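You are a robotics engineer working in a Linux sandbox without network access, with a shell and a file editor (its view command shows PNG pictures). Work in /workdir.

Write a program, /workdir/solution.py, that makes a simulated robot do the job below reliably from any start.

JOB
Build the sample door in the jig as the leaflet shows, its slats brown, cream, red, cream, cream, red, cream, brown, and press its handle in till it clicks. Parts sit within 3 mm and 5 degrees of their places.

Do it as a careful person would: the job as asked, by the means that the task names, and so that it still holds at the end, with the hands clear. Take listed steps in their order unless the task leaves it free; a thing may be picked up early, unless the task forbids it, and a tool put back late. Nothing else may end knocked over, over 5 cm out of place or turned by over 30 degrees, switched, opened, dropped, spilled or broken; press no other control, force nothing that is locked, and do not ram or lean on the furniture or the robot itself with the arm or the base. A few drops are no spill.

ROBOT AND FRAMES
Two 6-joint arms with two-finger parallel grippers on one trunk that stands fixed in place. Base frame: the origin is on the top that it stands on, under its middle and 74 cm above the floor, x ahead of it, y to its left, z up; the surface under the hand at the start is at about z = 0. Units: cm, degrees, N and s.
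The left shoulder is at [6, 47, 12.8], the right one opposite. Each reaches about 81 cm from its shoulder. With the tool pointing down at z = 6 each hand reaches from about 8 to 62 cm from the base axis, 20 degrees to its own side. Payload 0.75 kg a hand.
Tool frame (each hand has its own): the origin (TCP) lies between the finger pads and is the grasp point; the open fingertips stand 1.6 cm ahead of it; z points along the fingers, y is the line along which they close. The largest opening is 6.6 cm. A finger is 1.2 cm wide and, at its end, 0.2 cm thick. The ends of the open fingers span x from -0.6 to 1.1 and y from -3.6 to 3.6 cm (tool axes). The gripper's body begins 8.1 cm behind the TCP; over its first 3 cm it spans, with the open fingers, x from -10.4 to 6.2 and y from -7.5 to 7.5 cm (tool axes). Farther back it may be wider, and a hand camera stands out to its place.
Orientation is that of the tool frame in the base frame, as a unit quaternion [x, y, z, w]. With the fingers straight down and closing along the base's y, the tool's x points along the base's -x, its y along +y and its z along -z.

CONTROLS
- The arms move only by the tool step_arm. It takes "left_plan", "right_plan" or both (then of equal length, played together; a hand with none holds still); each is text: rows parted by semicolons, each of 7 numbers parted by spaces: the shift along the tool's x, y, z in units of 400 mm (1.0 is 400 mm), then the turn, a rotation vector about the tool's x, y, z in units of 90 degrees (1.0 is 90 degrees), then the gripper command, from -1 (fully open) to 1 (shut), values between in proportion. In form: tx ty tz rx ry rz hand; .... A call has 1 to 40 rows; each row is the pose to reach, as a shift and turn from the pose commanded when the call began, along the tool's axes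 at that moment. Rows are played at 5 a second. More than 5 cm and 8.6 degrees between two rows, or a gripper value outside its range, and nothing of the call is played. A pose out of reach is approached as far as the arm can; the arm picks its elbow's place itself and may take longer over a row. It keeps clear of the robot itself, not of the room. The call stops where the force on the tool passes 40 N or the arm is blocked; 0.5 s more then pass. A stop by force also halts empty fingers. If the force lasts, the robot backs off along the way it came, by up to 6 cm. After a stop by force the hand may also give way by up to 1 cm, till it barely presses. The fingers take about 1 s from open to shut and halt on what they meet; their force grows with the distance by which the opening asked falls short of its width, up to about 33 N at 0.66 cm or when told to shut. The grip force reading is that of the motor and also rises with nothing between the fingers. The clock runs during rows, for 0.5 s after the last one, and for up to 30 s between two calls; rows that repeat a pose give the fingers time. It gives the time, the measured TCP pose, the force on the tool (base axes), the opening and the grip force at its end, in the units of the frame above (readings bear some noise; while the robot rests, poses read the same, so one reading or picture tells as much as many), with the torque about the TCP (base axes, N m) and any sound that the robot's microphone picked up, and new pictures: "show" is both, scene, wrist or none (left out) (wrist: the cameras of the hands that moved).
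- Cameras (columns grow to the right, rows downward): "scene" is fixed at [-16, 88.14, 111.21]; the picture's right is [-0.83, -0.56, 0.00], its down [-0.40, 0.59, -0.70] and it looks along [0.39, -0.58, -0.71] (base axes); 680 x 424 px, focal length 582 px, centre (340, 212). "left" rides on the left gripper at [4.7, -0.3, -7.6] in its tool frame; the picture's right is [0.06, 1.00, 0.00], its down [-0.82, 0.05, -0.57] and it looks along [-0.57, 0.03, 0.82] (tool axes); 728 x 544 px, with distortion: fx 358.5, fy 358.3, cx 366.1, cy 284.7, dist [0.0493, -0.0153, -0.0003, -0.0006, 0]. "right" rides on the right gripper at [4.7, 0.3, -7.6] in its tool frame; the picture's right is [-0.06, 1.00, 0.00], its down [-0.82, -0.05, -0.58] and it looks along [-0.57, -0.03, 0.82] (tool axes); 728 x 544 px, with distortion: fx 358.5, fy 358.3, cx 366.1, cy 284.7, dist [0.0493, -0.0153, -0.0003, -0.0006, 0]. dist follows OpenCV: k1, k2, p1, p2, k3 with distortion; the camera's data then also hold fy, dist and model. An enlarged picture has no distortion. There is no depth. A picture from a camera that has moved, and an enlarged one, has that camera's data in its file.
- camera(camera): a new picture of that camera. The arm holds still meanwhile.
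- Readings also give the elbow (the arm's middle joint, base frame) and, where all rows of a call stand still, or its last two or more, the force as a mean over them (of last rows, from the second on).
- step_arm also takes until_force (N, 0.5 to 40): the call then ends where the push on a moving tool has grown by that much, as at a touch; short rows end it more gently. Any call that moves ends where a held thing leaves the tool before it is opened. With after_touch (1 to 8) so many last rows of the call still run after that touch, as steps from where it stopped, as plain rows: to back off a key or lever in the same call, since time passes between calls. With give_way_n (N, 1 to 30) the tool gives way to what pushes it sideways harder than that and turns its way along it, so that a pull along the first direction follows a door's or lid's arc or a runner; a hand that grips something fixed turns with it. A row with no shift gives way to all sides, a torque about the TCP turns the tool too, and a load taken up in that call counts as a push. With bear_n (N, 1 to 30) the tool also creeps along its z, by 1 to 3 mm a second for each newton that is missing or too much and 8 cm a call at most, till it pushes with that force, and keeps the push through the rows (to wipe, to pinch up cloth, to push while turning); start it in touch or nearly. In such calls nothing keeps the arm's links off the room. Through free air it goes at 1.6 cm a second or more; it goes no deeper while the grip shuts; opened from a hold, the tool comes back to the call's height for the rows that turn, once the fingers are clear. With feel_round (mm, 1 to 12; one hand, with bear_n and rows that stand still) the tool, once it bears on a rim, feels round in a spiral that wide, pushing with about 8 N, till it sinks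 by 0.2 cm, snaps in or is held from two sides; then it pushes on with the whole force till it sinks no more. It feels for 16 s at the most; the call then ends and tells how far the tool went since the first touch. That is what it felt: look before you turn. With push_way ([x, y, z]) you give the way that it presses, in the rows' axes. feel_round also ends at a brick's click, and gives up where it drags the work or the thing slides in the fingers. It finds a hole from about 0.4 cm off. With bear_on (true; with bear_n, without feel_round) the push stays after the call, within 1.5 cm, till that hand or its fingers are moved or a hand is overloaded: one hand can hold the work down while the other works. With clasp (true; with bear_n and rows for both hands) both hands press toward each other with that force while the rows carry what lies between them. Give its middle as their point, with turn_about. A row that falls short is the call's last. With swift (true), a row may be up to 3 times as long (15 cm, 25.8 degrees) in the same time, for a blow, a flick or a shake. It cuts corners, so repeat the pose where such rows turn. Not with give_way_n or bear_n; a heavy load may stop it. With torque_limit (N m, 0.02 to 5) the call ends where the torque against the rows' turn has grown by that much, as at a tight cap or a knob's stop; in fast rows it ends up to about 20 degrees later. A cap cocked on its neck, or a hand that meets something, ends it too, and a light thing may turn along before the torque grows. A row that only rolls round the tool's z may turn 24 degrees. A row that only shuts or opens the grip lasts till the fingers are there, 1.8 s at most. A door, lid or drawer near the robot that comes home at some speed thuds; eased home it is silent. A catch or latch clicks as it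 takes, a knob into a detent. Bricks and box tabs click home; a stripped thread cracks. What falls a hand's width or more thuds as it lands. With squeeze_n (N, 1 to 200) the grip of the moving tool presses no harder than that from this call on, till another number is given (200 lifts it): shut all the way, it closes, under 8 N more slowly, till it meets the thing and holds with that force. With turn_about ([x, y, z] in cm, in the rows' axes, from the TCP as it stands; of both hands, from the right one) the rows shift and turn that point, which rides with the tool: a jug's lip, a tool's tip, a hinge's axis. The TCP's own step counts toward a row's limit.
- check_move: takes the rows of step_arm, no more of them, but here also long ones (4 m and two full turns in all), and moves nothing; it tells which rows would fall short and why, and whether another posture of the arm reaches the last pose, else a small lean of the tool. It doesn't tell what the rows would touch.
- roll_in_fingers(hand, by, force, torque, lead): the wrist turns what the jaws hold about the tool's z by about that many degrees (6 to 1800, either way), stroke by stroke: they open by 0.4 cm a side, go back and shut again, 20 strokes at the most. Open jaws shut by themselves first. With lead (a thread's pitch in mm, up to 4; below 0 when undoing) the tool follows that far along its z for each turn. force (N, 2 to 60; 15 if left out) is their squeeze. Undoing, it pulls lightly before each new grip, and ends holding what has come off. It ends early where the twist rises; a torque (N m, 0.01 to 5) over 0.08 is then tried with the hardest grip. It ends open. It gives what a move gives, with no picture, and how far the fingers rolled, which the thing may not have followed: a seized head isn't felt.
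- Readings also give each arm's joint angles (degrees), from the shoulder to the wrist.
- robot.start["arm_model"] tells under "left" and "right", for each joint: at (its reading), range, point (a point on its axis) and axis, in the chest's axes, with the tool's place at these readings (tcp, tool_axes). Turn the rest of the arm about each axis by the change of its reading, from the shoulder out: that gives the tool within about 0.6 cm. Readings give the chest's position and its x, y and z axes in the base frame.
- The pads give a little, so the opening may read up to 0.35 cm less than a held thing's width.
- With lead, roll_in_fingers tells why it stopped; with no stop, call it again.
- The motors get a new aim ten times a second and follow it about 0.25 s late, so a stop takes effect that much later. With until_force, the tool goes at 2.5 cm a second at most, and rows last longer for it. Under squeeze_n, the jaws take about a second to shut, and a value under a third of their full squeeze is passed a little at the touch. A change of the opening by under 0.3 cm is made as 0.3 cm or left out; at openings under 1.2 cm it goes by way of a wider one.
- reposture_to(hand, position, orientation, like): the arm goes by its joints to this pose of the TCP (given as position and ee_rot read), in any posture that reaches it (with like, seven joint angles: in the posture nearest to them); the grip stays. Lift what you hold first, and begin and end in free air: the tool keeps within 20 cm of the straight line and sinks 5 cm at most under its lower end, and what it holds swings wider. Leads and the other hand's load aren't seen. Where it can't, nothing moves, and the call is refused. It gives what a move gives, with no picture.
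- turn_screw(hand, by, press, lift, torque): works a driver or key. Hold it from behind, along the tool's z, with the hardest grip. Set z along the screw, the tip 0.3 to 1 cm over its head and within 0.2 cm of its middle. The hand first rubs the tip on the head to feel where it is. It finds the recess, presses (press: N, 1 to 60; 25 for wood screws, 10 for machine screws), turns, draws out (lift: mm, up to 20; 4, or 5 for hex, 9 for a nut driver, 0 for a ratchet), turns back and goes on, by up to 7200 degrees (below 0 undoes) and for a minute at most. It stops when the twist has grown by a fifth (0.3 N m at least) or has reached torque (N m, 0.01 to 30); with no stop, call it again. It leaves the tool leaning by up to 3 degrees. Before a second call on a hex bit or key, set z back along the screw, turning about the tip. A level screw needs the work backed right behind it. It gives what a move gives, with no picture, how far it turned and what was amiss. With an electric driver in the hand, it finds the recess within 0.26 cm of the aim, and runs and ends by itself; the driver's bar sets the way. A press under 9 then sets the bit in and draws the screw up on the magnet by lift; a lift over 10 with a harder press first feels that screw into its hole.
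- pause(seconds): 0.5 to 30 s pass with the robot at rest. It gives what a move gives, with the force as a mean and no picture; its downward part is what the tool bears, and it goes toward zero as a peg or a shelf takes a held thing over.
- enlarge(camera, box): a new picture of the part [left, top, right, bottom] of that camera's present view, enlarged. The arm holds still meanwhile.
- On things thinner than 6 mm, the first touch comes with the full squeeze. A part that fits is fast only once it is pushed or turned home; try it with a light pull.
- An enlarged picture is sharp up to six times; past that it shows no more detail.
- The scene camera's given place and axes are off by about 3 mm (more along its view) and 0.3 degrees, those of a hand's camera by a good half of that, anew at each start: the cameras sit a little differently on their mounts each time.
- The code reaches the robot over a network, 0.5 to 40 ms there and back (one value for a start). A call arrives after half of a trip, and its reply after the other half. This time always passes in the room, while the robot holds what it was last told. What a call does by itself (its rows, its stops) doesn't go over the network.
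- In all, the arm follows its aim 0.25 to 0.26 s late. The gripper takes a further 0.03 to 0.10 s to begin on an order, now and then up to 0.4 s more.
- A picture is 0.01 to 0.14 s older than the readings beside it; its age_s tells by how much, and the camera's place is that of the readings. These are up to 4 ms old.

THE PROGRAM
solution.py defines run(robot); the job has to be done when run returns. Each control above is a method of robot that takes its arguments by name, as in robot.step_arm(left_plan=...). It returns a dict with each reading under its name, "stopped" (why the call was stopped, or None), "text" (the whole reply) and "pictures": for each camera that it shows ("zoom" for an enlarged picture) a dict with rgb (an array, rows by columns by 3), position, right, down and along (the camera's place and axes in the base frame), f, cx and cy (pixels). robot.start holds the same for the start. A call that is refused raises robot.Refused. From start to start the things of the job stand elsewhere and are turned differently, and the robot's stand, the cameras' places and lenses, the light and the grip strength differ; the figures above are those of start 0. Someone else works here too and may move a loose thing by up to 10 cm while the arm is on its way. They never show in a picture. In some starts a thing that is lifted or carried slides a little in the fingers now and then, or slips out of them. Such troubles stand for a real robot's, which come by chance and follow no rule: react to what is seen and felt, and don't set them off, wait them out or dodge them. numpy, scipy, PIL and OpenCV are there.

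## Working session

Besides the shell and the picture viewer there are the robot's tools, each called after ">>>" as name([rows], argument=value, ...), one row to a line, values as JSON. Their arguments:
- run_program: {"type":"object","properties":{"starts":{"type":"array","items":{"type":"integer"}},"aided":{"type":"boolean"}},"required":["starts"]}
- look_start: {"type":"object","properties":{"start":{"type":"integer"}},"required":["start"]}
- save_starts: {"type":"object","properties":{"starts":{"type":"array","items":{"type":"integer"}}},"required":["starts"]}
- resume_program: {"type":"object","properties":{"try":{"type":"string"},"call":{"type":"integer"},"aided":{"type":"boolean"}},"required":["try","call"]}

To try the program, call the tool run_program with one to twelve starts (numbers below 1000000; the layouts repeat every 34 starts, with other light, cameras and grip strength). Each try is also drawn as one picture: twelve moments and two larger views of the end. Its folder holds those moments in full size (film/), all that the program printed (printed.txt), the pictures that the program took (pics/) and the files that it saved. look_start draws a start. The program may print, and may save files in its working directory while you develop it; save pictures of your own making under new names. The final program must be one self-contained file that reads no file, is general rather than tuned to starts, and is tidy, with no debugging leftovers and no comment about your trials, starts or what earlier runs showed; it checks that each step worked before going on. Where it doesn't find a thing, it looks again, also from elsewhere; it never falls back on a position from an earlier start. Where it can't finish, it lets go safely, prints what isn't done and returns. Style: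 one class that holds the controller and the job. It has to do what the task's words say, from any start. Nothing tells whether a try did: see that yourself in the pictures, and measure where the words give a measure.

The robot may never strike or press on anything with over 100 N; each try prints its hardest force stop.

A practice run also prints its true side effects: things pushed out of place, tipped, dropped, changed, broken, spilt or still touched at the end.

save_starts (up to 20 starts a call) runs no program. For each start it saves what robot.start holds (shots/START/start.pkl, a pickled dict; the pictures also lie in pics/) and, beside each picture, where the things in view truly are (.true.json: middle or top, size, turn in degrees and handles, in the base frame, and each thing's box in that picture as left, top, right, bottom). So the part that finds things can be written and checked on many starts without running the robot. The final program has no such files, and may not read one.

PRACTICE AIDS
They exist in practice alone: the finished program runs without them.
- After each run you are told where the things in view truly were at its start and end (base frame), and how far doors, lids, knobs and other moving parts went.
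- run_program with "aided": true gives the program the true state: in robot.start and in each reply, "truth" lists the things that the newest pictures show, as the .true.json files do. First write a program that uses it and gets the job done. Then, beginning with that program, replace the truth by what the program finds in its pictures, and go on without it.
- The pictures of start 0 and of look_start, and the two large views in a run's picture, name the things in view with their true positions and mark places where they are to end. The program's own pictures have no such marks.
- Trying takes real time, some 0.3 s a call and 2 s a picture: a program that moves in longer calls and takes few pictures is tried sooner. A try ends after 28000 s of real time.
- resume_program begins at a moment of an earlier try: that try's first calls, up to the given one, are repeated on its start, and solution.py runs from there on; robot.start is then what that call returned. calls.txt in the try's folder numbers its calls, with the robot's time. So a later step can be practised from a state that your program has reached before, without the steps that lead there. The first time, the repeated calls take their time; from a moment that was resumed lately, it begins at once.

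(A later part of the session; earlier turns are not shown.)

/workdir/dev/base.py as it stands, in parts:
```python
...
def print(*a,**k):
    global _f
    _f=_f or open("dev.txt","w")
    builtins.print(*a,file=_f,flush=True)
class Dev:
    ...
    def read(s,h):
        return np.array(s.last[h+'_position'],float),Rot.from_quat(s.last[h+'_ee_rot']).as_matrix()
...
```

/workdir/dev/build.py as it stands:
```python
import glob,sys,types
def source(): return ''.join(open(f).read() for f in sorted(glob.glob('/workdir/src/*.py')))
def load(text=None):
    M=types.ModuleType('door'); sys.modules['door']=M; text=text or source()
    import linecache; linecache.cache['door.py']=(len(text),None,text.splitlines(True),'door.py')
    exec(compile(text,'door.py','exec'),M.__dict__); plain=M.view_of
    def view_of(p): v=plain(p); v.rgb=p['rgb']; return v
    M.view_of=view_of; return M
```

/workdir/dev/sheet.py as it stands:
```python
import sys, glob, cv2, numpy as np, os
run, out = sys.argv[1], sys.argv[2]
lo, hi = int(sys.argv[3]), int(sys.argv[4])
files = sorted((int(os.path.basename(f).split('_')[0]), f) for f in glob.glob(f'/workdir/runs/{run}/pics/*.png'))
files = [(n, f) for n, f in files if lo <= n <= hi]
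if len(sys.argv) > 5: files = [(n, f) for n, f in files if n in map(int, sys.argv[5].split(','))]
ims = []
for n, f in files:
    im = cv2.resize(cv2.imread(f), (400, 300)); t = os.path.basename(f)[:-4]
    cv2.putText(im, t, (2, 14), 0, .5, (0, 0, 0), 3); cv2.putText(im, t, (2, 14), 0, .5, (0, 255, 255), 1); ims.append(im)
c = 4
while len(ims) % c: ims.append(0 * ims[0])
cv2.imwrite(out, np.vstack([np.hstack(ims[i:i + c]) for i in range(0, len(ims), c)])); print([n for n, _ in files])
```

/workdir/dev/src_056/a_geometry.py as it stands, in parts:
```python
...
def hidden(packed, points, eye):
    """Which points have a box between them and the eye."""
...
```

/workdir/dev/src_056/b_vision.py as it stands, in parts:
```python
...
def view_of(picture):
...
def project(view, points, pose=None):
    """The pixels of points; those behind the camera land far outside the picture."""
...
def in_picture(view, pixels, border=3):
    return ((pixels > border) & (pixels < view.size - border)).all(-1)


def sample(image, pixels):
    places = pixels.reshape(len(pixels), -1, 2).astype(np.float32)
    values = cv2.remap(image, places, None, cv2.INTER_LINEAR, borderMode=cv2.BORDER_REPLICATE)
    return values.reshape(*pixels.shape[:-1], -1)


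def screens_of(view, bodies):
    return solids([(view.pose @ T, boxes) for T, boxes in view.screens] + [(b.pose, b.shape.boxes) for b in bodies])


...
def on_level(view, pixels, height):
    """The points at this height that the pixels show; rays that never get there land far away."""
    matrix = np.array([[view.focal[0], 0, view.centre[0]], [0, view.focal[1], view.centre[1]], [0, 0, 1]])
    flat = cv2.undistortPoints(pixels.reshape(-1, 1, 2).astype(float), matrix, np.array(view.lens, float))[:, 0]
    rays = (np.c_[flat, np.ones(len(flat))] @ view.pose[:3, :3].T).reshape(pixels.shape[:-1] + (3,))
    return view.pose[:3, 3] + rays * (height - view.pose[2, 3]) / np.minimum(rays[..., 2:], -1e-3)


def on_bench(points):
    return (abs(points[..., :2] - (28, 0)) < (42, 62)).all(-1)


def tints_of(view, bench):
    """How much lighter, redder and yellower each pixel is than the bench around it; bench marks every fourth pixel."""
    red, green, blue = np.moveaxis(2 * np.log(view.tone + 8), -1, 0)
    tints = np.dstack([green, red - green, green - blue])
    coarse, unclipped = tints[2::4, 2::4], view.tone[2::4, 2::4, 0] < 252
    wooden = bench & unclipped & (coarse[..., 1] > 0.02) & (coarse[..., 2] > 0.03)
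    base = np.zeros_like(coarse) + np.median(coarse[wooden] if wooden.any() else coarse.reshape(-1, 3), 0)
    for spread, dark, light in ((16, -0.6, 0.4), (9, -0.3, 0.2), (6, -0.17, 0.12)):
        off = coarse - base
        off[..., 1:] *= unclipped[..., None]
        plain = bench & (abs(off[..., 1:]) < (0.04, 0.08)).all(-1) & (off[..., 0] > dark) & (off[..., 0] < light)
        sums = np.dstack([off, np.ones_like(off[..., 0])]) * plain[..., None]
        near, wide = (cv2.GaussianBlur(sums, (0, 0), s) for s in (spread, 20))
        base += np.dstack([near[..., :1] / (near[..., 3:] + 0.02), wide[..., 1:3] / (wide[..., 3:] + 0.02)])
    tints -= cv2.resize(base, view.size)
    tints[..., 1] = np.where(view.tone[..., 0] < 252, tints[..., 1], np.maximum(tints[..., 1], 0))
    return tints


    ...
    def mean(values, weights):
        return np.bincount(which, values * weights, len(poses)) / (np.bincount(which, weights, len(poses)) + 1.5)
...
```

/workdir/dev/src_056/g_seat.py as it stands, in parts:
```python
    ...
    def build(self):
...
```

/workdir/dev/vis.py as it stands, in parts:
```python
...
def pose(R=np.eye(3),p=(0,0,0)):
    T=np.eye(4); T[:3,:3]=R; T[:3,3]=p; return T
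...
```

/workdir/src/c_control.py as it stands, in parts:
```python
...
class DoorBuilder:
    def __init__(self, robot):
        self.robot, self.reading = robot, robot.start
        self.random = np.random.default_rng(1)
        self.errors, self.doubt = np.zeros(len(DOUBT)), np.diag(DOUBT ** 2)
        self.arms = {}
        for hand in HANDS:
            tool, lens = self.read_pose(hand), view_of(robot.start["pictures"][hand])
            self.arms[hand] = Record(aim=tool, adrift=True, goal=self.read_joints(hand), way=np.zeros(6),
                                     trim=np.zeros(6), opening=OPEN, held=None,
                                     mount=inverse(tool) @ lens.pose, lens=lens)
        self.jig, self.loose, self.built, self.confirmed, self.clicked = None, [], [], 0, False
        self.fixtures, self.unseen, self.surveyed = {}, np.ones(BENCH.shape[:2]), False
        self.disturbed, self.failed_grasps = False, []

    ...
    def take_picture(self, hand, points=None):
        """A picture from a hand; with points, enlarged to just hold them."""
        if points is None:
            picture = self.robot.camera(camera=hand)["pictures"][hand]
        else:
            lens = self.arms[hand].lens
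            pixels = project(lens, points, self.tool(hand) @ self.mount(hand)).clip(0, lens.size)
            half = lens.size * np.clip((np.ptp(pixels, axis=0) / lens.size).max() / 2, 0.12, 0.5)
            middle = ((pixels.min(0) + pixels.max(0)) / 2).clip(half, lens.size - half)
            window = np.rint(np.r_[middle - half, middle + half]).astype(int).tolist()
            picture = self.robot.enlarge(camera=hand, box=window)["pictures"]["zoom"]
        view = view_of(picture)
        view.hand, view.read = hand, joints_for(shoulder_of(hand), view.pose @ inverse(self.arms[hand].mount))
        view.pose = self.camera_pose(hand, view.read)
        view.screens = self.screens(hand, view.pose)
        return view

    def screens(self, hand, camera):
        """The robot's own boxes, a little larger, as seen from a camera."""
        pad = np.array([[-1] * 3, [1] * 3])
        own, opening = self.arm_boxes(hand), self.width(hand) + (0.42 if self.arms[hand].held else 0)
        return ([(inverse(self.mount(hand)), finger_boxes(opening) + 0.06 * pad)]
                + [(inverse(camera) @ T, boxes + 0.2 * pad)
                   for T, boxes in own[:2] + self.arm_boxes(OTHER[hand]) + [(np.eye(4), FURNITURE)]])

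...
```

View /tmp/s158.png

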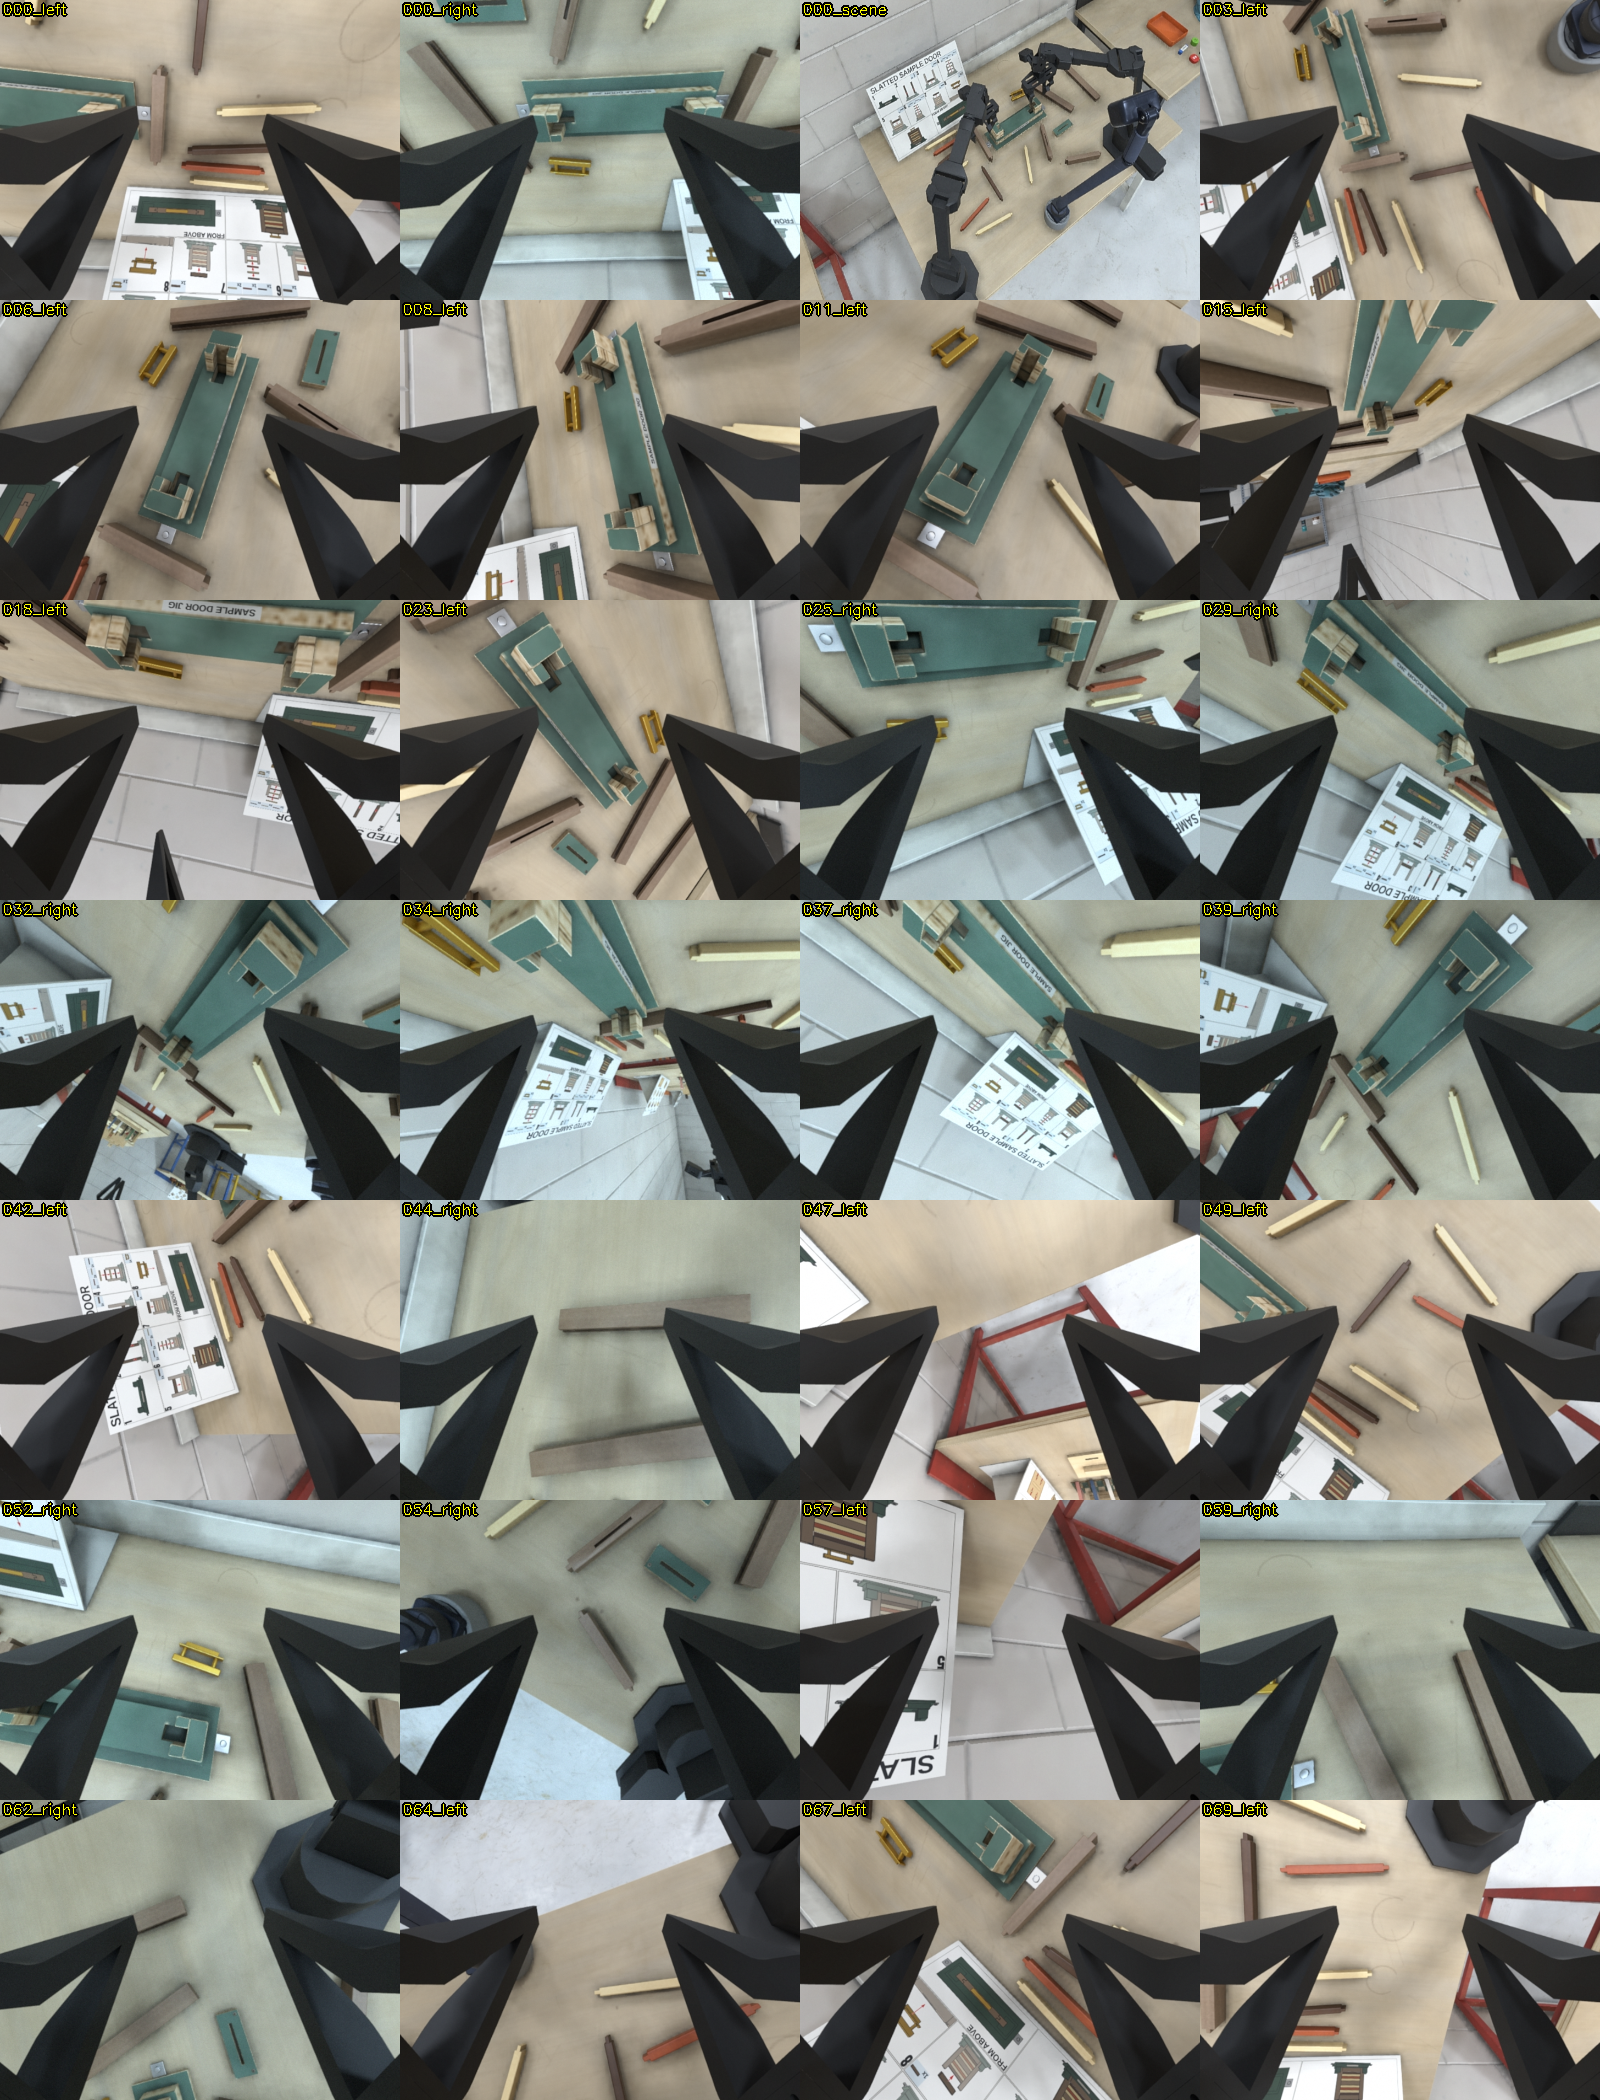

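```bash
cd /workdir && cat dev/fake.py; echo -----; cat dev/ck.py; echo -----; sed -n 80,200p dev/harness.py; cat runs/061_start158/pics/023_left.json; cat dev/show.py
```

```text
# smoke test without the simulator
import pickle,sys,os,numpy as np
sys.path.insert(0,'/workdir'); sys.path.insert(0,'/workdir/dev')
import build; M=build.load()
from scipy.spatial.transform import Rotation
class Fake:
    class Refused(Exception): pass
    def __init__(s,n):
        s.start=pickle.load(open(f'/workdir/shots/{n}/start.pkl','rb')); s.r=dict(s.start); s.T={}; s.M={}
        for h in M.HANDS:
            s.T[h]=M.frame(s.r[h+'_position'],Rotation.from_quat(s.r[h+'_ee_rot']).as_matrix().T); s.M[h]=M.inverse(s.T[h])@M.view_of(s.start['pictures'][h]).pose
    def step_arm(s,**k):
        s.r=dict(s.r)
        for h in M.HANDS:
            if h+'_plan' in k:
                rows=np.array([[float(x) for x in r.split()] for r in k[h+'_plan'].split(';')]); T=s.T[h]=s.T[h]@M.pose_of(rows[-1,:6]*([40]*3+[90]*3))
                s.r[h+'_position']=T[:3,3]; s.r[h+'_ee_rot']=Rotation.from_matrix(T[:3,:3]).as_quat(); s.r['time_s']+=.5+.2*len(rows); s.r[h+'_grip_width']=3.3*(1-rows[-1,6])
        return s.r
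    def camera(s,camera):
        T=s.T[camera]@s.M[camera]; p=dict(s.start['pictures'][camera],position=T[:3,3],right=T[:3,0],down=T[:3,1],along=T[:3,2]); return dict(pictures={camera:p,'zoom':p})
    def reposture_to(s,**k): return dict(s.r,stopped=None)
    def enlarge(s,camera,box): return s.camera(camera)
if __name__=='__main__':
    os.makedirs('/tmp/start3',exist_ok=True); os.chdir('/tmp/start3')
    import solution; solution.run(Fake(3))
-----
import pickle,numpy as np,sys,glob
sys.path.insert(0,'/workdir/dev'); import build,harness; M=build.load()
np.set_printoptions(suppress=True,precision=2,linewidth=200)
def calls(run): return pickle.load(open(f'/workdir/runs/{run}/calls.pkl','rb'))
def load(run,n):
    ck=pickle.load(open(f'/workdir/runs/{run}/ck_{n}.pkl','rb')); d=M.DoorBuilder.__new__(M.DoorBuilder); d.__dict__.update(ck[0])
    d.reading=reading(run,n); harness.upgrade(M,d)
    return d
def reading(run,n): return [r for m,name,k,r in calls(run) if m<=n and 'left_position' in r][-1]
import json,cv2,show
def pictures(run):
    F=sorted(f for f in glob.glob(f'/workdir/runs/{run}/pics/*.png') if not f.split('/')[-1].startswith('000_')); F.sort(key=lambda f:int(f.split('/')[-1].split('_')[0]))
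    C=[(n,k['camera'],name) for n,name,k,r in calls(run) if name in('camera','enlarge')]
    assert len(F)==len(C),(len(F),len(C))
    return {n:(h,f) for (n,h,_),f in zip(C,F)}
def view_at(d,run,n,P=None,C=None):
    h,f=(P or pictures(run))[n]; j=json.load(open(f[:-4]+'.json')); j['rgb']=cv2.imread(f)[...,::-1].copy()
    d.reading=[r for m,name,k,r in (C or calls(run)) if m<=n and 'left_position' in r][-1]
    class R:
        camera=staticmethod(lambda camera:dict(pictures={camera:j}))
    d.robot=R; return d.take_picture(h)
-----
            if l: log('  note',l)
    wrap('send',sent)
def checkpoint(d,w,name,extra=None,quiet=False):
    for a in d.arms.values(): a.lens.rgb=a.lens.tone=None
    st={k:v for k,v in d.__dict__.items() if k not in('robot','reading','probe','start','survey')}; pickle.dump((st,extra,w.n),open(f'ck_{name}.pkl','wb'))
    if not quiet: log('CHECKPOINT',name,'call',w.n)
def restore(d,path):
    st,extra,n=pickle.load(open(path,'rb')); d.__dict__.update(st); return extra
def true_parts(M,st):
    import json
    return parts_from_truth(M,json.load(open(f'/workdir/shots/{st%34}/pics/000_scene.true.json'))['things'])[0]
def compare(M,d,T):
    out=[]; used=set(); E=[]
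    for t in T:
        stuff={'walnut':'brown','maple':'cream','cherry':'red'}.get(t.wood,t.wood)
        p=min(d.loose,key=lambda p:M.length(p.pose[:2,3]-t.pose[:2,3]),default=None); e=p.pose[:2,3]-t.pose[:2,3] if p else np.array([99,99])
        if M.length(e)>4: out.append(f'MISSED {t.kind} {stuff} {t.pose[:2,3]}'); continue
        used.add(id(p)); E.append([*e,p.rank])
        if (p.kind,p.stuff)!=(t.kind,stuff): out.append(f'WRONG {t.kind} {stuff} as {p.kind} {p.stuff} {t.pose[:2,3]} r{p.rank:.2f}')
        elif p.kind in('stile','handle') and p.pose[:3,2]@t.pose[:3,2]<0: out.append(f'FLIP {p.kind}')
    out+=[f'EXTRA {p.kind} {p.stuff} {p.pose[:2,3]} r{p.rank:.2f}' for p in d.loose if id(p) not in used]
    E=np.array(E).reshape(-1,3); m=np.median(E[:,:2],0)
    return f'offset {m} worst {M.length(E[:,:2]-m).max(initial=0):.1f} minrank {E[:,2].min(initial=9):.2f} '+'; '.join(out)
def keep_views(M):
    f=M.DoorBuilder.take_picture; V=[]
    def g(s,*a,**k):
        v=f(s,*a,**k); V.append(M.Record(**{a:b for a,b in v.__dict__.items() if a!='tone'})); return v
    M.DoorBuilder.take_picture=g; return V
def droppy(M,w,st,p):
    rnd=np.random.default_rng(st+int(time.time())%1000*1000); play,note,follow=M.DoorBuilder.play,M.DoorBuilder.note_hold,M.DoorBuilder.follow; S={'left':None,'n':set()}
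    def note_hold(s,hand,part,*a):
        note(s,hand,part,*a); step=len(s.built)
        S['left']=rnd.uniform(3,45) if step not in S['n'] and rnd.random()<p*(1 if part.kind=='slat' else 1.6) else None
    def f(s,hand,way):
        S['on']=True
        try: return follow(s,hand,way)
        finally: S['on']=False
    def g(s,hand,joints):
        arm=s.arms[hand]
        if not(S.get('on') and arm.held and S['left']): return play(s,hand,joints)
        P=np.vstack([s.tool(hand)[:3,3],M.link_poses(s.shoulder(hand),joints)[2][:,:3,3]]); c=np.cumsum(M.length(np.diff(P,axis=0)))
        if c[-1]<S['left']: S['left']-=c[-1]; return play(s,hand,joints)
        k=int(np.searchsorted(c,S['left']))+1; S['left']=None; S['n'].add(len(s.built))
        play(s,hand,joints[:k]); T=s.tool(hand)@arm.held.grasp
        log('  DROP',arm.held.kind,'call',w.n,T[:3,3].round(),T[:3,0].round(1),'jig',s.jig.pose[:2,3].round())
        s.grip(hand,6.6); s.send(hand,[arm.aim]*3)
        if abs(s.tool(hand)[2,1])>.75: s.send(hand,[arm.aim@M.shift(0,0,-2.5)]*3)
        s.grip(hand,0); return False
    M.DoorBuilder.play,M.DoorBuilder.note_hold,M.DoorBuilder.follow=g,note_hold,f
def main(M,robot,resume=None,save=True,tweak=None,drop=0):
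    w=Wrap(robot); instrument(M,w); M.SAVE=save; st=int(os.getcwd().split('start')[-1].split('_')[0])
    if drop: droppy(M,w,st,drop)
    try:
        if resume:
            ck=pickle.load(open(f'/workdir/runs/{resume[0]}/ck_{resume[1]}.pkl','rb')); d=M.DoorBuilder.__new__(M.DoorBuilder); d.__dict__.update(ck[0]); d.robot=w; d.reading=robot.start; w.n=ck[2]; d.survey=lambda:None
            upgrade(M,d)
            if tweak: tweak(d)
        else:
            d=M.DoorBuilder(w); sv=d.survey
            def survey(): sv(); log('SURVEY',w.time,d.jig.pose[:2,3],compare(M,d,true_parts(M,st)),list(d.fixtures))
            d.survey=survey
        d.build()
    except Exception: log(traceback.format_exc())
    log('end',w.time,round(w.real)); pickle.dump(w.calls,open('calls.pkl','wb'))
def upgrade(M,d):
    for t in d.things()+[a.held for a in d.arms.values() if a.held]: t.shape=M.SHAPES[t.kind]
    d.__dict__.setdefault('confirmed',len(d.built)); d.__dict__.setdefault('clicked',False); d.__dict__.setdefault('surveyed',True); d.__dict__.setdefault('failed_grasps',[])
    d.disturbed=bool(d.disturbed)
    for t in d.things()+[a.held for a in d.arms.values() if a.held]: t.__dict__.setdefault('examined',False)
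    for a in d.arms.values():
        if a.held:
            a.held.__dict__.setdefault('in_hand',a.held.grasp); a.held.__dict__.setdefault('setbacks',0); a.held.hold.__dict__.setdefault('margin',1); a.held.hold.__dict__.setdefault('middle',M.grasps_for(a.held.kind)[0].middle)
def find_resume(run,robot):
    import re
    st=int(os.getcwd().split('start')[-1].split('_')[0]); name=f'{run}_start{st}'
    C=[(abs(float(m[2])-robot.start['time_s']),int(m[1])) for m in re.finditer(r'^STEP \d+ \w+ call (\d+) t ([\d.]+)',open(f'/workdir/runs/{name}/dev.txt').read(),re.M)]
    return name,min(C,key=lambda c:(c[0],-c[1]))[1]
{"position": [33.0, 0.62, 28.95], "right": [0.6792, -0.5401, 0.4971], "down": [-0.6925, -0.6959, 0.19], "along": [0.2433, -0.4733, -0.8466], "f": 358.5, "cx": 366.1, "cy": 284.7, "fy": 358.3, "dist": [0.0493, -0.0153, -0.0003, -0.0006, 0], "model": "radial", "age_s": 0.028}import numpy as np, cv2
def overlay(M,view,bodies,others=(),sc=1.,crop=None,size=None):
    f=M.freedom([view],view.pose,[1,0,0,0,0,0]); s=M.visible_sites(view,list(bodies),list(others),[f])
    im=np.ascontiguousarray(view.rgb[...,::-1]); o=np.zeros(2)
    if crop is not None and len(s.pixel):
        lo=np.maximum(s.pixel.min(0)-crop,0).astype(int); hi=np.minimum(s.pixel.max(0)+crop,view.size).astype(int); im=im[lo[1]:hi[1],lo[0]:hi[0]]; o=lo
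    if size: sc=min(size[0]/im.shape[1],size[1]/im.shape[0])
    im=cv2.resize(im,None,fx=sc,fy=sc,interpolation=cv2.INTER_CUBIC if sc>1 else cv2.INTER_AREA)
    for p,a in zip(s.pixel,s.along):
        P=[tuple(np.round((((p+k*a*.6)-o+.5)*sc-.5)*16).astype(int).tolist()) for k in(-1,1)]
        cv2.line(im,P[0],P[1],(255,0,255),1,cv2.LINE_AA,4)
    return im
def label(im,t):
    cv2.putText(im,t,(3,13),0,.45,(0,0,0),3); cv2.putText(im,t,(3,13),0,.45,(0,255,255),1); return im
def grid(ims,cols):
    H=max(i.shape[0] for i in ims);W=max(i.shape[1] for i in ims); rows=(len(ims)+cols-1)//cols
    M=np.zeros((rows*H,cols*W,3),np.uint8)
    for k,i in enumerate(ims): M[k//cols*H:k//cols*H+i.shape[0],k%cols*W:k%cols*W+i.shape[1]]=i
    return M
```

```bash
cd /workdir/dev && cat > t_cast.py <<'EOF'
import sys,glob,json,cv2,numpy as np
sys.path.insert(0,'/workdir/dev'); import build; M=build.load()
np.set_printoptions(suppress=True,precision=3,linewidth=200)
def load(f):
    j=json.load(open(f[:-4]+'.json')); j['rgb']=cv2.imread(f)[...,::-1].copy(); return M.view_of(j)
def coarse(v):
    r,g,b=np.moveaxis(2*np.log(v.tone+8),-1,0); t=np.dstack([g,r-g,g-b])[2::4,2::4]
    grid=np.stack(np.meshgrid(*[np.arange(2,n,4) for n in v.size]),-1)
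    return t,M.on_level(v,grid,0),v.tone[2::4,2::4]
if __name__=='__main__':
    for n in (44,52,54,59,62):
        v=load(f'/workdir/runs/061_start158/pics/{n:03d}_right.png'); t,P,tone=coarse(v)
        b=M.on_bench(P)&(tone[...,1]>120); w=b&(t[...,1]>.02)&(t[...,2]>.03)
        print(n,'bench median',np.median(t[b],0),'share taken as wood %.2f'%(w.sum()/b.sum()),'their median',np.median(t[w],0))
    rows=[]; seen=set()
    for run in sorted(glob.glob('/workdir/runs/*_start*')):
        st=int(run.split('start')[-1].split('_')[0])
        if st in seen: continue
        for h in M.HANDS:
            try: v=load(f'{run}/pics/000_{h}.png')
            except Exception: continue
            if v.pose[2,2]>-.7: continue
            seen.add(st); t,P,tone=coarse(v)
            b=(abs(P[...,:2]-(28,0))<(22,45)).all(-1)&(tone[...,1]>130)&(tone[...,0]<252)
            rows.append((st,h=='right',*np.median(t[b],0),b.mean()))
    R=np.array(rows); print(len(R)); print('red-green',np.percentile(R[:,3],[0,1,5,25,50,75,95,100])); print('green-blue',np.percentile(R[:,4],[0,1,5,25,50,75,95,100]))
    print(R[np.argsort(R[:,3])[:14]]); print(R[np.argsort(R[:,4])[:6]])
EOF
python t_cast.py; df -h /workdir | tail -1
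```

```text
44 bench median [10.737 -0.032  0.09 ] share taken as wood 0.11 their median [10.455  0.031  0.09 ]
52 bench median [10.731 -0.039  0.077] share taken as wood 0.07 their median [10.438  0.032  0.093]
54 bench median [10.592 -0.037  0.085] share taken as wood 0.06 their median [10.27   0.035  0.092]
59 bench median [10.736 -0.032  0.091] share taken as wood 0.07 their median [10.454  0.029  0.083]
62 bench median [10.69  -0.04   0.077] share taken as wood 0.04 their median [10.38   0.031  0.09 ]
196
red-green [-0.038  0.036  0.056  0.092  0.111  0.13   0.162  0.206]
green-blue [0.081 0.111 0.137 0.165 0.183 0.206 0.254 0.285]
[[158.      1.     10.721  -0.038   0.081   0.448]
 [100.      0.     10.517  -0.005   0.111   0.393]
 [129.      1.     10.883   0.038   0.161   0.464]
 [125.      1.     10.849   0.042   0.111   0.449]
 [ 90.      1.     10.594   0.042   0.135   0.416]
 [159.      1.     10.753   0.043   0.141   0.45 ]
 [ 88.      0.     10.592   0.048   0.141   0.43 ]
 [125.      0.     10.602   0.051   0.143   0.368]
 [130.      0.     10.671   0.053   0.122   0.455]
 [102.      1.     10.718   0.055   0.148   0.436]
 [108.      1.     10.541   0.056   0.166   0.352]
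 [ 89.      0.     10.807   0.057   0.146   0.41 ]
 [ 62.      1.     10.798   0.057   0.141   0.362]
 [158.      0.     10.784   0.063   0.115   0.451]]
[[158.      1.     10.721  -0.038   0.081   0.448]
 [106.      0.     10.749   0.079   0.108   0.443]
 [125.      1.     10.849   0.042   0.111   0.449]
 [100.      0.     10.517  -0.005   0.111   0.393]
 [158.      0.     10.784   0.063   0.115   0.451]
 [ 59.      0.     10.657   0.069   0.121   0.384]]
/dev/vda        252G   25G   57G  31% /
```

```bash
cd /workdir && python - <<'EOF'
import re
p='src/b_vision.py'; s=open(p).read()
old=s[s.index('def tints_of(view, bench):'):s.index('    base = np.zeros_like(coarse) + np.median(')]
new='''def colours_of(view):
    """How light, red and yellow each pixel is, as logarithms."""
    red, green, blue = np.moveaxis(2 * np.log(view.tone + 8), -1, 0)
    return np.dstack([green, red - green, green - blue])


def wood_in(view):
    """How red and yellow the bench looks to a camera, whatever its colour cast, from a view down on the bench."""
    spots = np.stack(np.meshgrid(np.arange(6, 50.0), np.arange(-45, 45.0), 0), -1).reshape(-1, 3)
    pixels = project(view, spots)
    seen = in_picture(view, pixels) & ~hidden(screens_of(view, []), spots, view.pose[:3, 3])
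    return np.median(sample(colours_of(view), pixels[seen]), 0)[1:]


def tints_of(view, bench):
    """How much lighter, redder and yellower each pixel is than the bench around it; bench marks every fourth pixel."""
    tints = colours_of(view)
    coarse, unclipped = tints[2::4, 2::4], view.tone[2::4, 2::4, 0] < 252
    wooden = bench & unclipped & (coarse[..., 1:] > view.wood - (0.08, 0.13)).all(-1)
'''
s=s.replace(old,new); open(p,'w').write(s)
p='src/c_control.py'; s=open(p).read()
s=s.replace('''        self.jig, self.loose, self.built, self.confirmed, self.clicked = None, [], [], 0, False
''','''        for hand, arm in self.arms.items():
            arm.lens.screens = self.screens(hand, arm.lens.pose)
            arm.wood = wood_in(arm.lens)
        self.jig, self.loose, self.built, self.confirmed, self.clicked = None, [], [], 0, False
''')
s=s.replace('''        view.screens = self.screens(hand, view.pose)
        return view
''','''        view.screens, view.wood = self.screens(hand, view.pose), self.arms[hand].wood
        return view
''')
open(p,'w').write(s)
EOF
diff -r src dev/src_056; grep -n "view_of\|prepare_search\|\.tone\|tints" src/[c-g]*.py; ls shots | wc -l; ls shots | tr '\n' ' '; python dev/sheet.py 061_start154 /tmp/x.png 0 0; grep -n "enlarge" runs/061_start154/calls.txt | awk '{printf "%s:%s ", $1,$2}' | cut -c1-3000
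```

```text
diff -r src/b_vision.py dev/src_056/b_vision.py
200,213d199
< def colours_of(view):
<     """How light, red and yellow each pixel is, as logarithms."""
<     red, green, blue = np.moveaxis(2 * np.log(view.tone + 8), -1, 0)
<     return np.dstack([green, red - green, green - blue])
< 
< 
< def wood_in(view):
<     """How red and yellow the bench looks to a camera, whatever its colour cast, from a view down on the bench."""
<     spots = np.stack(np.meshgrid(np.arange(6, 50.0), np.arange(-45, 45.0), 0), -1).reshape(-1, 3)
<     pixels = project(view, spots)
<     seen = in_picture(view, pixels) & ~hidden(screens_of(view, []), spots, view.pose[:3, 3])
<     return np.median(sample(colours_of(view), pixels[seen]), 0)[1:]
< 
< 
216c202,203
<     tints = colours_of(view)
---
>     red, green, blue = np.moveaxis(2 * np.log(view.tone + 8), -1, 0)
>     tints = np.dstack([green, red - green, green - blue])
218c205
<     wooden = bench & unclipped & (coarse[..., 1:] > view.wood - (0.08, 0.13)).all(-1)
---
>     wooden = bench & unclipped & (coarse[..., 1] > 0.02) & (coarse[..., 2] > 0.03)
diff -r src/c_control.py dev/src_056/c_control.py
36,38d35
<         for hand, arm in self.arms.items():
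<             arm.lens.screens = self.screens(hand, arm.lens.pose)
<             arm.wood = wood_in(arm.lens)
104c101
<         view.screens, view.wood = self.screens(hand, view.pose), self.arms[hand].wood
---
>         view.screens = self.screens(hand, view.pose)
src/c_control.py:32:            tool, lens = self.read_pose(hand), view_of(robot.start["pictures"][hand])
src/c_control.py:101:        view = view_of(picture)
src/d_survey.py:25:            prepare_search(view, [])
src/d_survey.py:59:            prepare_search(view, [self.jig])
src/d_survey.py:96:        prepare_search(view, self.fixed())
src/d_survey.py:120:        prepare_search(view, self.fixed(), LEDGES)
src/d_survey.py:187:            prepare_search(other, self.fixed(), LEDGES)
34
0 1 10 11 12 13 14 15 16 17 18 19 2 20 21 22 23 24 25 26 27 28 29 3 30 31 32 33 4 5 6 7 8 9 [0, 0, 0]
48:48:89.4 51:51:91.8 67:67:123.1 70:70:125.7 81:81:143.3 86:86:146.8 89:89:151.3 98:98:166.9 100:100:168.7 110:110:190.8 115:115:194.3 118:118:198.6 128:128:217.7 134:134:222.6 159:159:261.8 163:163:264.4 166:166:270.2 169:169:272.7 172:172:274.5 175:175:280.8 178:178:283.2 181:181:285.0 184:184:291.6 187:187:294.0 190:190:295.9 193:193:302.7 203:203:326.6 205:205:328.2 229:229:364.7 232:232:366.6 235:235:372.4 245:245:398.3 248:248:400.7 270:270:429.5 274:274:432.4 277:277:438.2 285:285:451.6 288:288:454.0 310:310:482.7 313:313:484.8 316:316:490.6 324:324:504.4 327:327:507.0 337:337:529.3 340:340:531.7 366:366:568.0 370:370:570.9 373:373:576.7 381:381:591.3 385:385:594.9 409:409:629.7 413:413:632.3 416:416:638.0 419:419:640.2 423:423:642.8 426:426:649.1 429:429:651.5 432:432:653.4 435:435:660.0 438:438:662.5 443:443:665.9 446:446:672.9 455:455:681.1 458:458:683.3 461:461:689.2 464:464:691.8 472:472:697.8 475:475:704.4 478:478:706.9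 482:482:709.6 485:485:716.3 488:488:718.8 494:494:723.0 497:497:729.9 506:506:738.0 510:510:740.8 513:513:746.9 516:516:749.4 524:524:755.3 527:527:761.5 530:530:764.0 534:534:766.7 537:537:773.3 540:540:775.8 548:548:781.4 551:551:788.3 559:559:795.3 562:562:797.4 565:565:803.5 568:568:806.0 576:576:811.7 579:579:818.2 582:582:820.8 587:587:824.2 590:590:831.1 593:593:833.5 598:598:837.0 601:601:843.9 614:614:863.5 616:616:865.4 624:624:878.7 629:629:882.3 632:632:888.0 635:635:890.2 641:641:894.4 644:644:900.7 647:647:903.2 654:654:908.3 657:657:915.2 660:660:917.7 664:664:920.6 667:667:927.6 675:675:935.4 678:678:937.5 681:681:943.1 684:684:945.6 688:688:948.3 691:691:954.7 694:694:957.1 698:698:959.8 701:701:966.6 704:704:968.9 708:708:971.6 711:711:978.7 719:719:986.0 724:724:989.6 727:727:995.3 730:730:997.8 737:737:1002.7 740:740:1009.0 748:748:1022.7 753:753:1026.6 778:778:1063.9 781:781:1065.8 784:784:1071.9 792:792:1084.0 794:794:1085.6 817:817:1112.0 820:820:1114.0 823:823:1119.9 831:831:1131.4 833:833:1133.1 858:858:1165.1 861:861:1167.0 864:864:1172.8 874:874:1195.7 878:878:1199.1 902:902:1232.6 905:905:1234.5 908:908:1240.3 917:917:1256.4 920:920:1258.8 945:945:1297.6 951:951:1301.8 954:954:1307.6 965:965:1328.0 967:967:1329.7 977:977:1347.1 980:980:1349.6 983:983:1357.1 
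```

>>> save_starts(starts=[158,100,154,160])

```text
shots/158: start.pkl, pics/000_scene.true.json, pics/000_right.true.json, pics/000_left.true.json
shots/100: start.pkl, pics/000_scene.true.json, pics/000_right.true.json, pics/000_left.true.json
shots/154: start.pkl, pics/000_scene.true.json, pics/000_right.true.json, pics/000_left.true.json
shots/160: start.pkl, pics/000_scene.true.json, pics/000_right.true.json, pics/000_left.true.json
```

View /workdir/runs/061_start154/film.png

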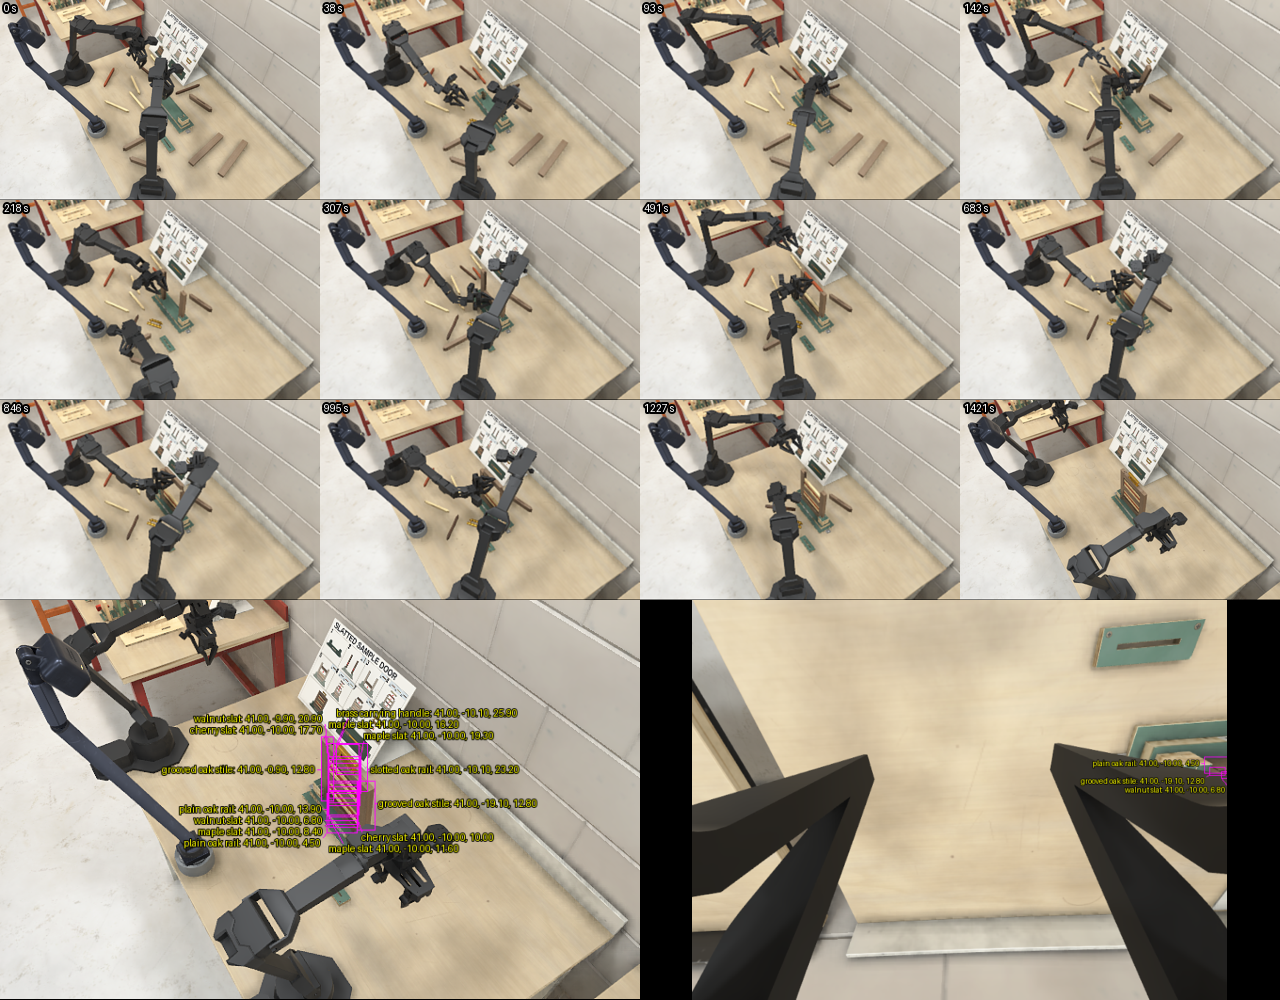

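```bash
cd /workdir && ls runs/061_start154/pics | grep zoom.png | tr '\n' ' ' | sed 's/_zoom.png//g'; echo; sed -n 400,440p runs/061_start154/calls.txt | tr '\n' ';'; sed -n 170,243p src/f_take.py
```

```text
061 064 085 088 1003 1009 1012 101 1023 1025 1035 1038 1041 106 110 120 122 134 139 142 154 160 188 192 195 198 202 205 208 211 215 218 221 224 236 238 264 267 270 281 284 307 311 315 323 326 349 352 356 364 367 378 381 408 412 415 424 428 453 457 460 463 467 471 474 477 480 483 488 491 500 504 507 510 518 521 524 528 531 534 541 544 553 557 560 563 571 575 578 582 585 588 596 599 607 610 614 617 625 628 631 636 639 642 647 650 664 666 674 679 682 685 692 695 698 705 708 711 715 718 726 729 733 736 740 743 746 750 753 756 760 763 771 776 780 783 790 793 801 806 832 835 838 846 848 872 875 878 886 888 914 917 920 930 934 959 962 965 974 977 
400 615.6 s camera;401 617.0 s step_arm;402 618.1 s step_arm;403 618.9 s step_arm;404 619.8 s step_arm;405 621.4 s step_arm;406 621.4 s camera;407 626.2 s step_arm;408 629.6 s step_arm;409 629.7 s enlarge;410 629.7 s camera;411 631.5 s step_arm;412 632.3 s step_arm;413 632.3 s enlarge;414 632.4 s camera;415 637.9 s step_arm;416 638.0 s enlarge;417 638.0 s camera;418 640.2 s step_arm;419 640.2 s enlarge;420 640.3 s camera;421 642.0 s step_arm;422 642.8 s step_arm;423 642.8 s enlarge;424 642.9 s camera;425 649.0 s step_arm;426 649.1 s enlarge;427 649.1 s camera;428 651.5 s step_arm;429 651.5 s enlarge;430 651.6 s camera;431 653.4 s step_arm;432 653.4 s enlarge;433 653.5 s camera;434 660.0 s step_arm;435 660.0 s enlarge;436 660.1 s camera;437 662.5 s step_arm;438 662.5 s enlarge;439 662.5 s camera;440 664.3 s step_arm;    def sight_held(self, hand, leeway, view=None, bodies=(), freedoms=()):
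        """Fits the part in this hand in the hand's own view, and with other bodies in a view from the other hand.

        The part may have slid or pivoted between the pads. This gives its pose, or None if it isn't made out.
        """
        self.check_hold(hand)
        part, own = self.arms[hand].held, self.take_picture(hand)
        tool = self.camera_pose(hand, own.read) @ inverse(self.mount(hand))
        pads, views = shift(0.6, 0, 0.8), [own] if view is None else [own, view]
        others = [other for other in self.things() if not among(other, bodies)]
        starts, fits = [body.pose for body in bodies], []
        for slide, pivot, handicap in SLIPS:
            if any(fit.merit > 0.89 - handicap for fit in fits):
                break
            slipped = pads @ turn("y", pivot) @ inverse(pads) @ part.in_hand @ shift(slide, 0, 0)
            seen = Record(shape=part.shape, pose=tool @ slipped)
            for body, pose in zip(bodies, starts):
                body.pose = pose
            spread = np.r_[0.4, 0, 0.3, 0, 4, 0] * (1.8 if handicap else leeway) + (0, 0.05, 0, 1.2, 0, 0.6)
            cameras = [self.camera_freedom(own, [seen])] + [self.camera_freedom(other) for other in views[1:]]
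            fit_edges(views, [seen, *bodies], others, [freedom([seen], tool @ pads, spread), *cameras, *freedoms])
            fits.append(Record(merit=(seen.found * seen.shown + 1) / (seen.shown + 2) - handicap, pose=seen.pose,
                               poses=[thing.pose for thing in (*views, *bodies)]))
        best = max(fits, key=lambda fit: fit.merit)
        made_out = best.merit > (0.72 if view is None else 0.64)
        for thing, pose in zip((*views, *bodies), best.poses) if made_out else zip(bodies, starts):
            thing.pose = pose
        if not made_out:
            return None
        part.in_hand = self.mount(hand) @ inverse(own.pose) @ best.pose
        part.grasp = part.in_hand if view is None else inverse(tool) @ best.pose
        return best.pose

    def hand_over(self, giver, grasp, meeting):
        """Passes the held part to the other hand, unless it has shifted on the way and a new plan is needed."""
        taker, part = OTHER[giver], self.arms[giver].held
        planned = part.in_hand
        self.go(giver, meeting.give)
        self.sight_held(giver, 1.0)
        if not alike(planned, part.in_hand, 1, 8):
            return
        self.arms[taker].opening = OPEN
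        self.go(taker, meeting.take)
        for back, leeway in ((3.0, 1.0), (0, 0.4)):
            view = self.take_picture(taker)
            pose = self.sight_held(giver, leeway, view)
            if pose is None:
                raise Setback(f"the {part.kind} isn't made out in the {giver} hand")
            pose = self.camera_pose(taker, view.read) @ inverse(view.pose) @ pose
            if not alike(planned, part.in_hand, 3.5, 20) or self.hands_fit(self.true_grasp(part), grasp) < 0.25:
                raise Setback(f"the {part.kind} has slid too far to be handed over like this")
            aim, self.arms[taker].opening = pose @ grasp.pose @ shift(0, 0, -back), grasp.width + grasp.spare
            if not self.glide(taker, [aim @ shift(0, 0, -1.5), aim], 1.2):
                raise Setback(f"the {taker} hand was stopped at the {part.kind}")
        if self.settle(taker, aim, 0.18, 8) > 0.45:
            raise Setback(f"the {taker} hand doesn't get to the {part.kind}")
        self.check_hold(giver)
        self.grip(taker, 0)
        if not self.holds(taker, grasp):
            self.grip(taker, grasp.width + grasp.spare)
            raise Setback(f"the {taker} hand has missed the {part.kind}")
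        opening, self.arms[giver].held = part.hold.width + 0.6 * part.hold.spare, None
        self.note_hold(taker, part, grasp, pose)
        self.grip(giver, opening)
        self.glide(giver, [self.tool(giver) @ shift(0, 0, -7)])
        self.arms[giver].opening = OPEN

    def true_grasp(self, part):
        """The grasp as the part now lies in the hand; its spot is where the fingertips reach farthest over the part."""
        pose, axes = inverse(part.in_hand), part.hold.middle @ turn("x", 90 * part.hold.side)
        tips = carry(inverse(axes) @ pose, [(0.1, 0, 1.6), (1.1, 0, 1.6)])
        spot = np.interp(tips[0, 2] - tips[1, 2], (-0.2, 0.2), tips[:, 0])
        return Record(**{**vars(part.hold), "pose": pose, "spot": spot, "margin": 0})
```

```bash
cd /workdir && python dev/sheet.py 061_start154 /tmp/x.png 450 800 453,454,457,458,460,461,471,472,480,481,491,492,510,511,682,683,685,686,790,791,793,794,743,744
```

```text
[453, 454, 457, 458, 460, 461, 471, 472, 480, 481, 491, 492, 510, 511, 682, 683, 685, 686, 743, 744, 790, 791, 793, 794]
```

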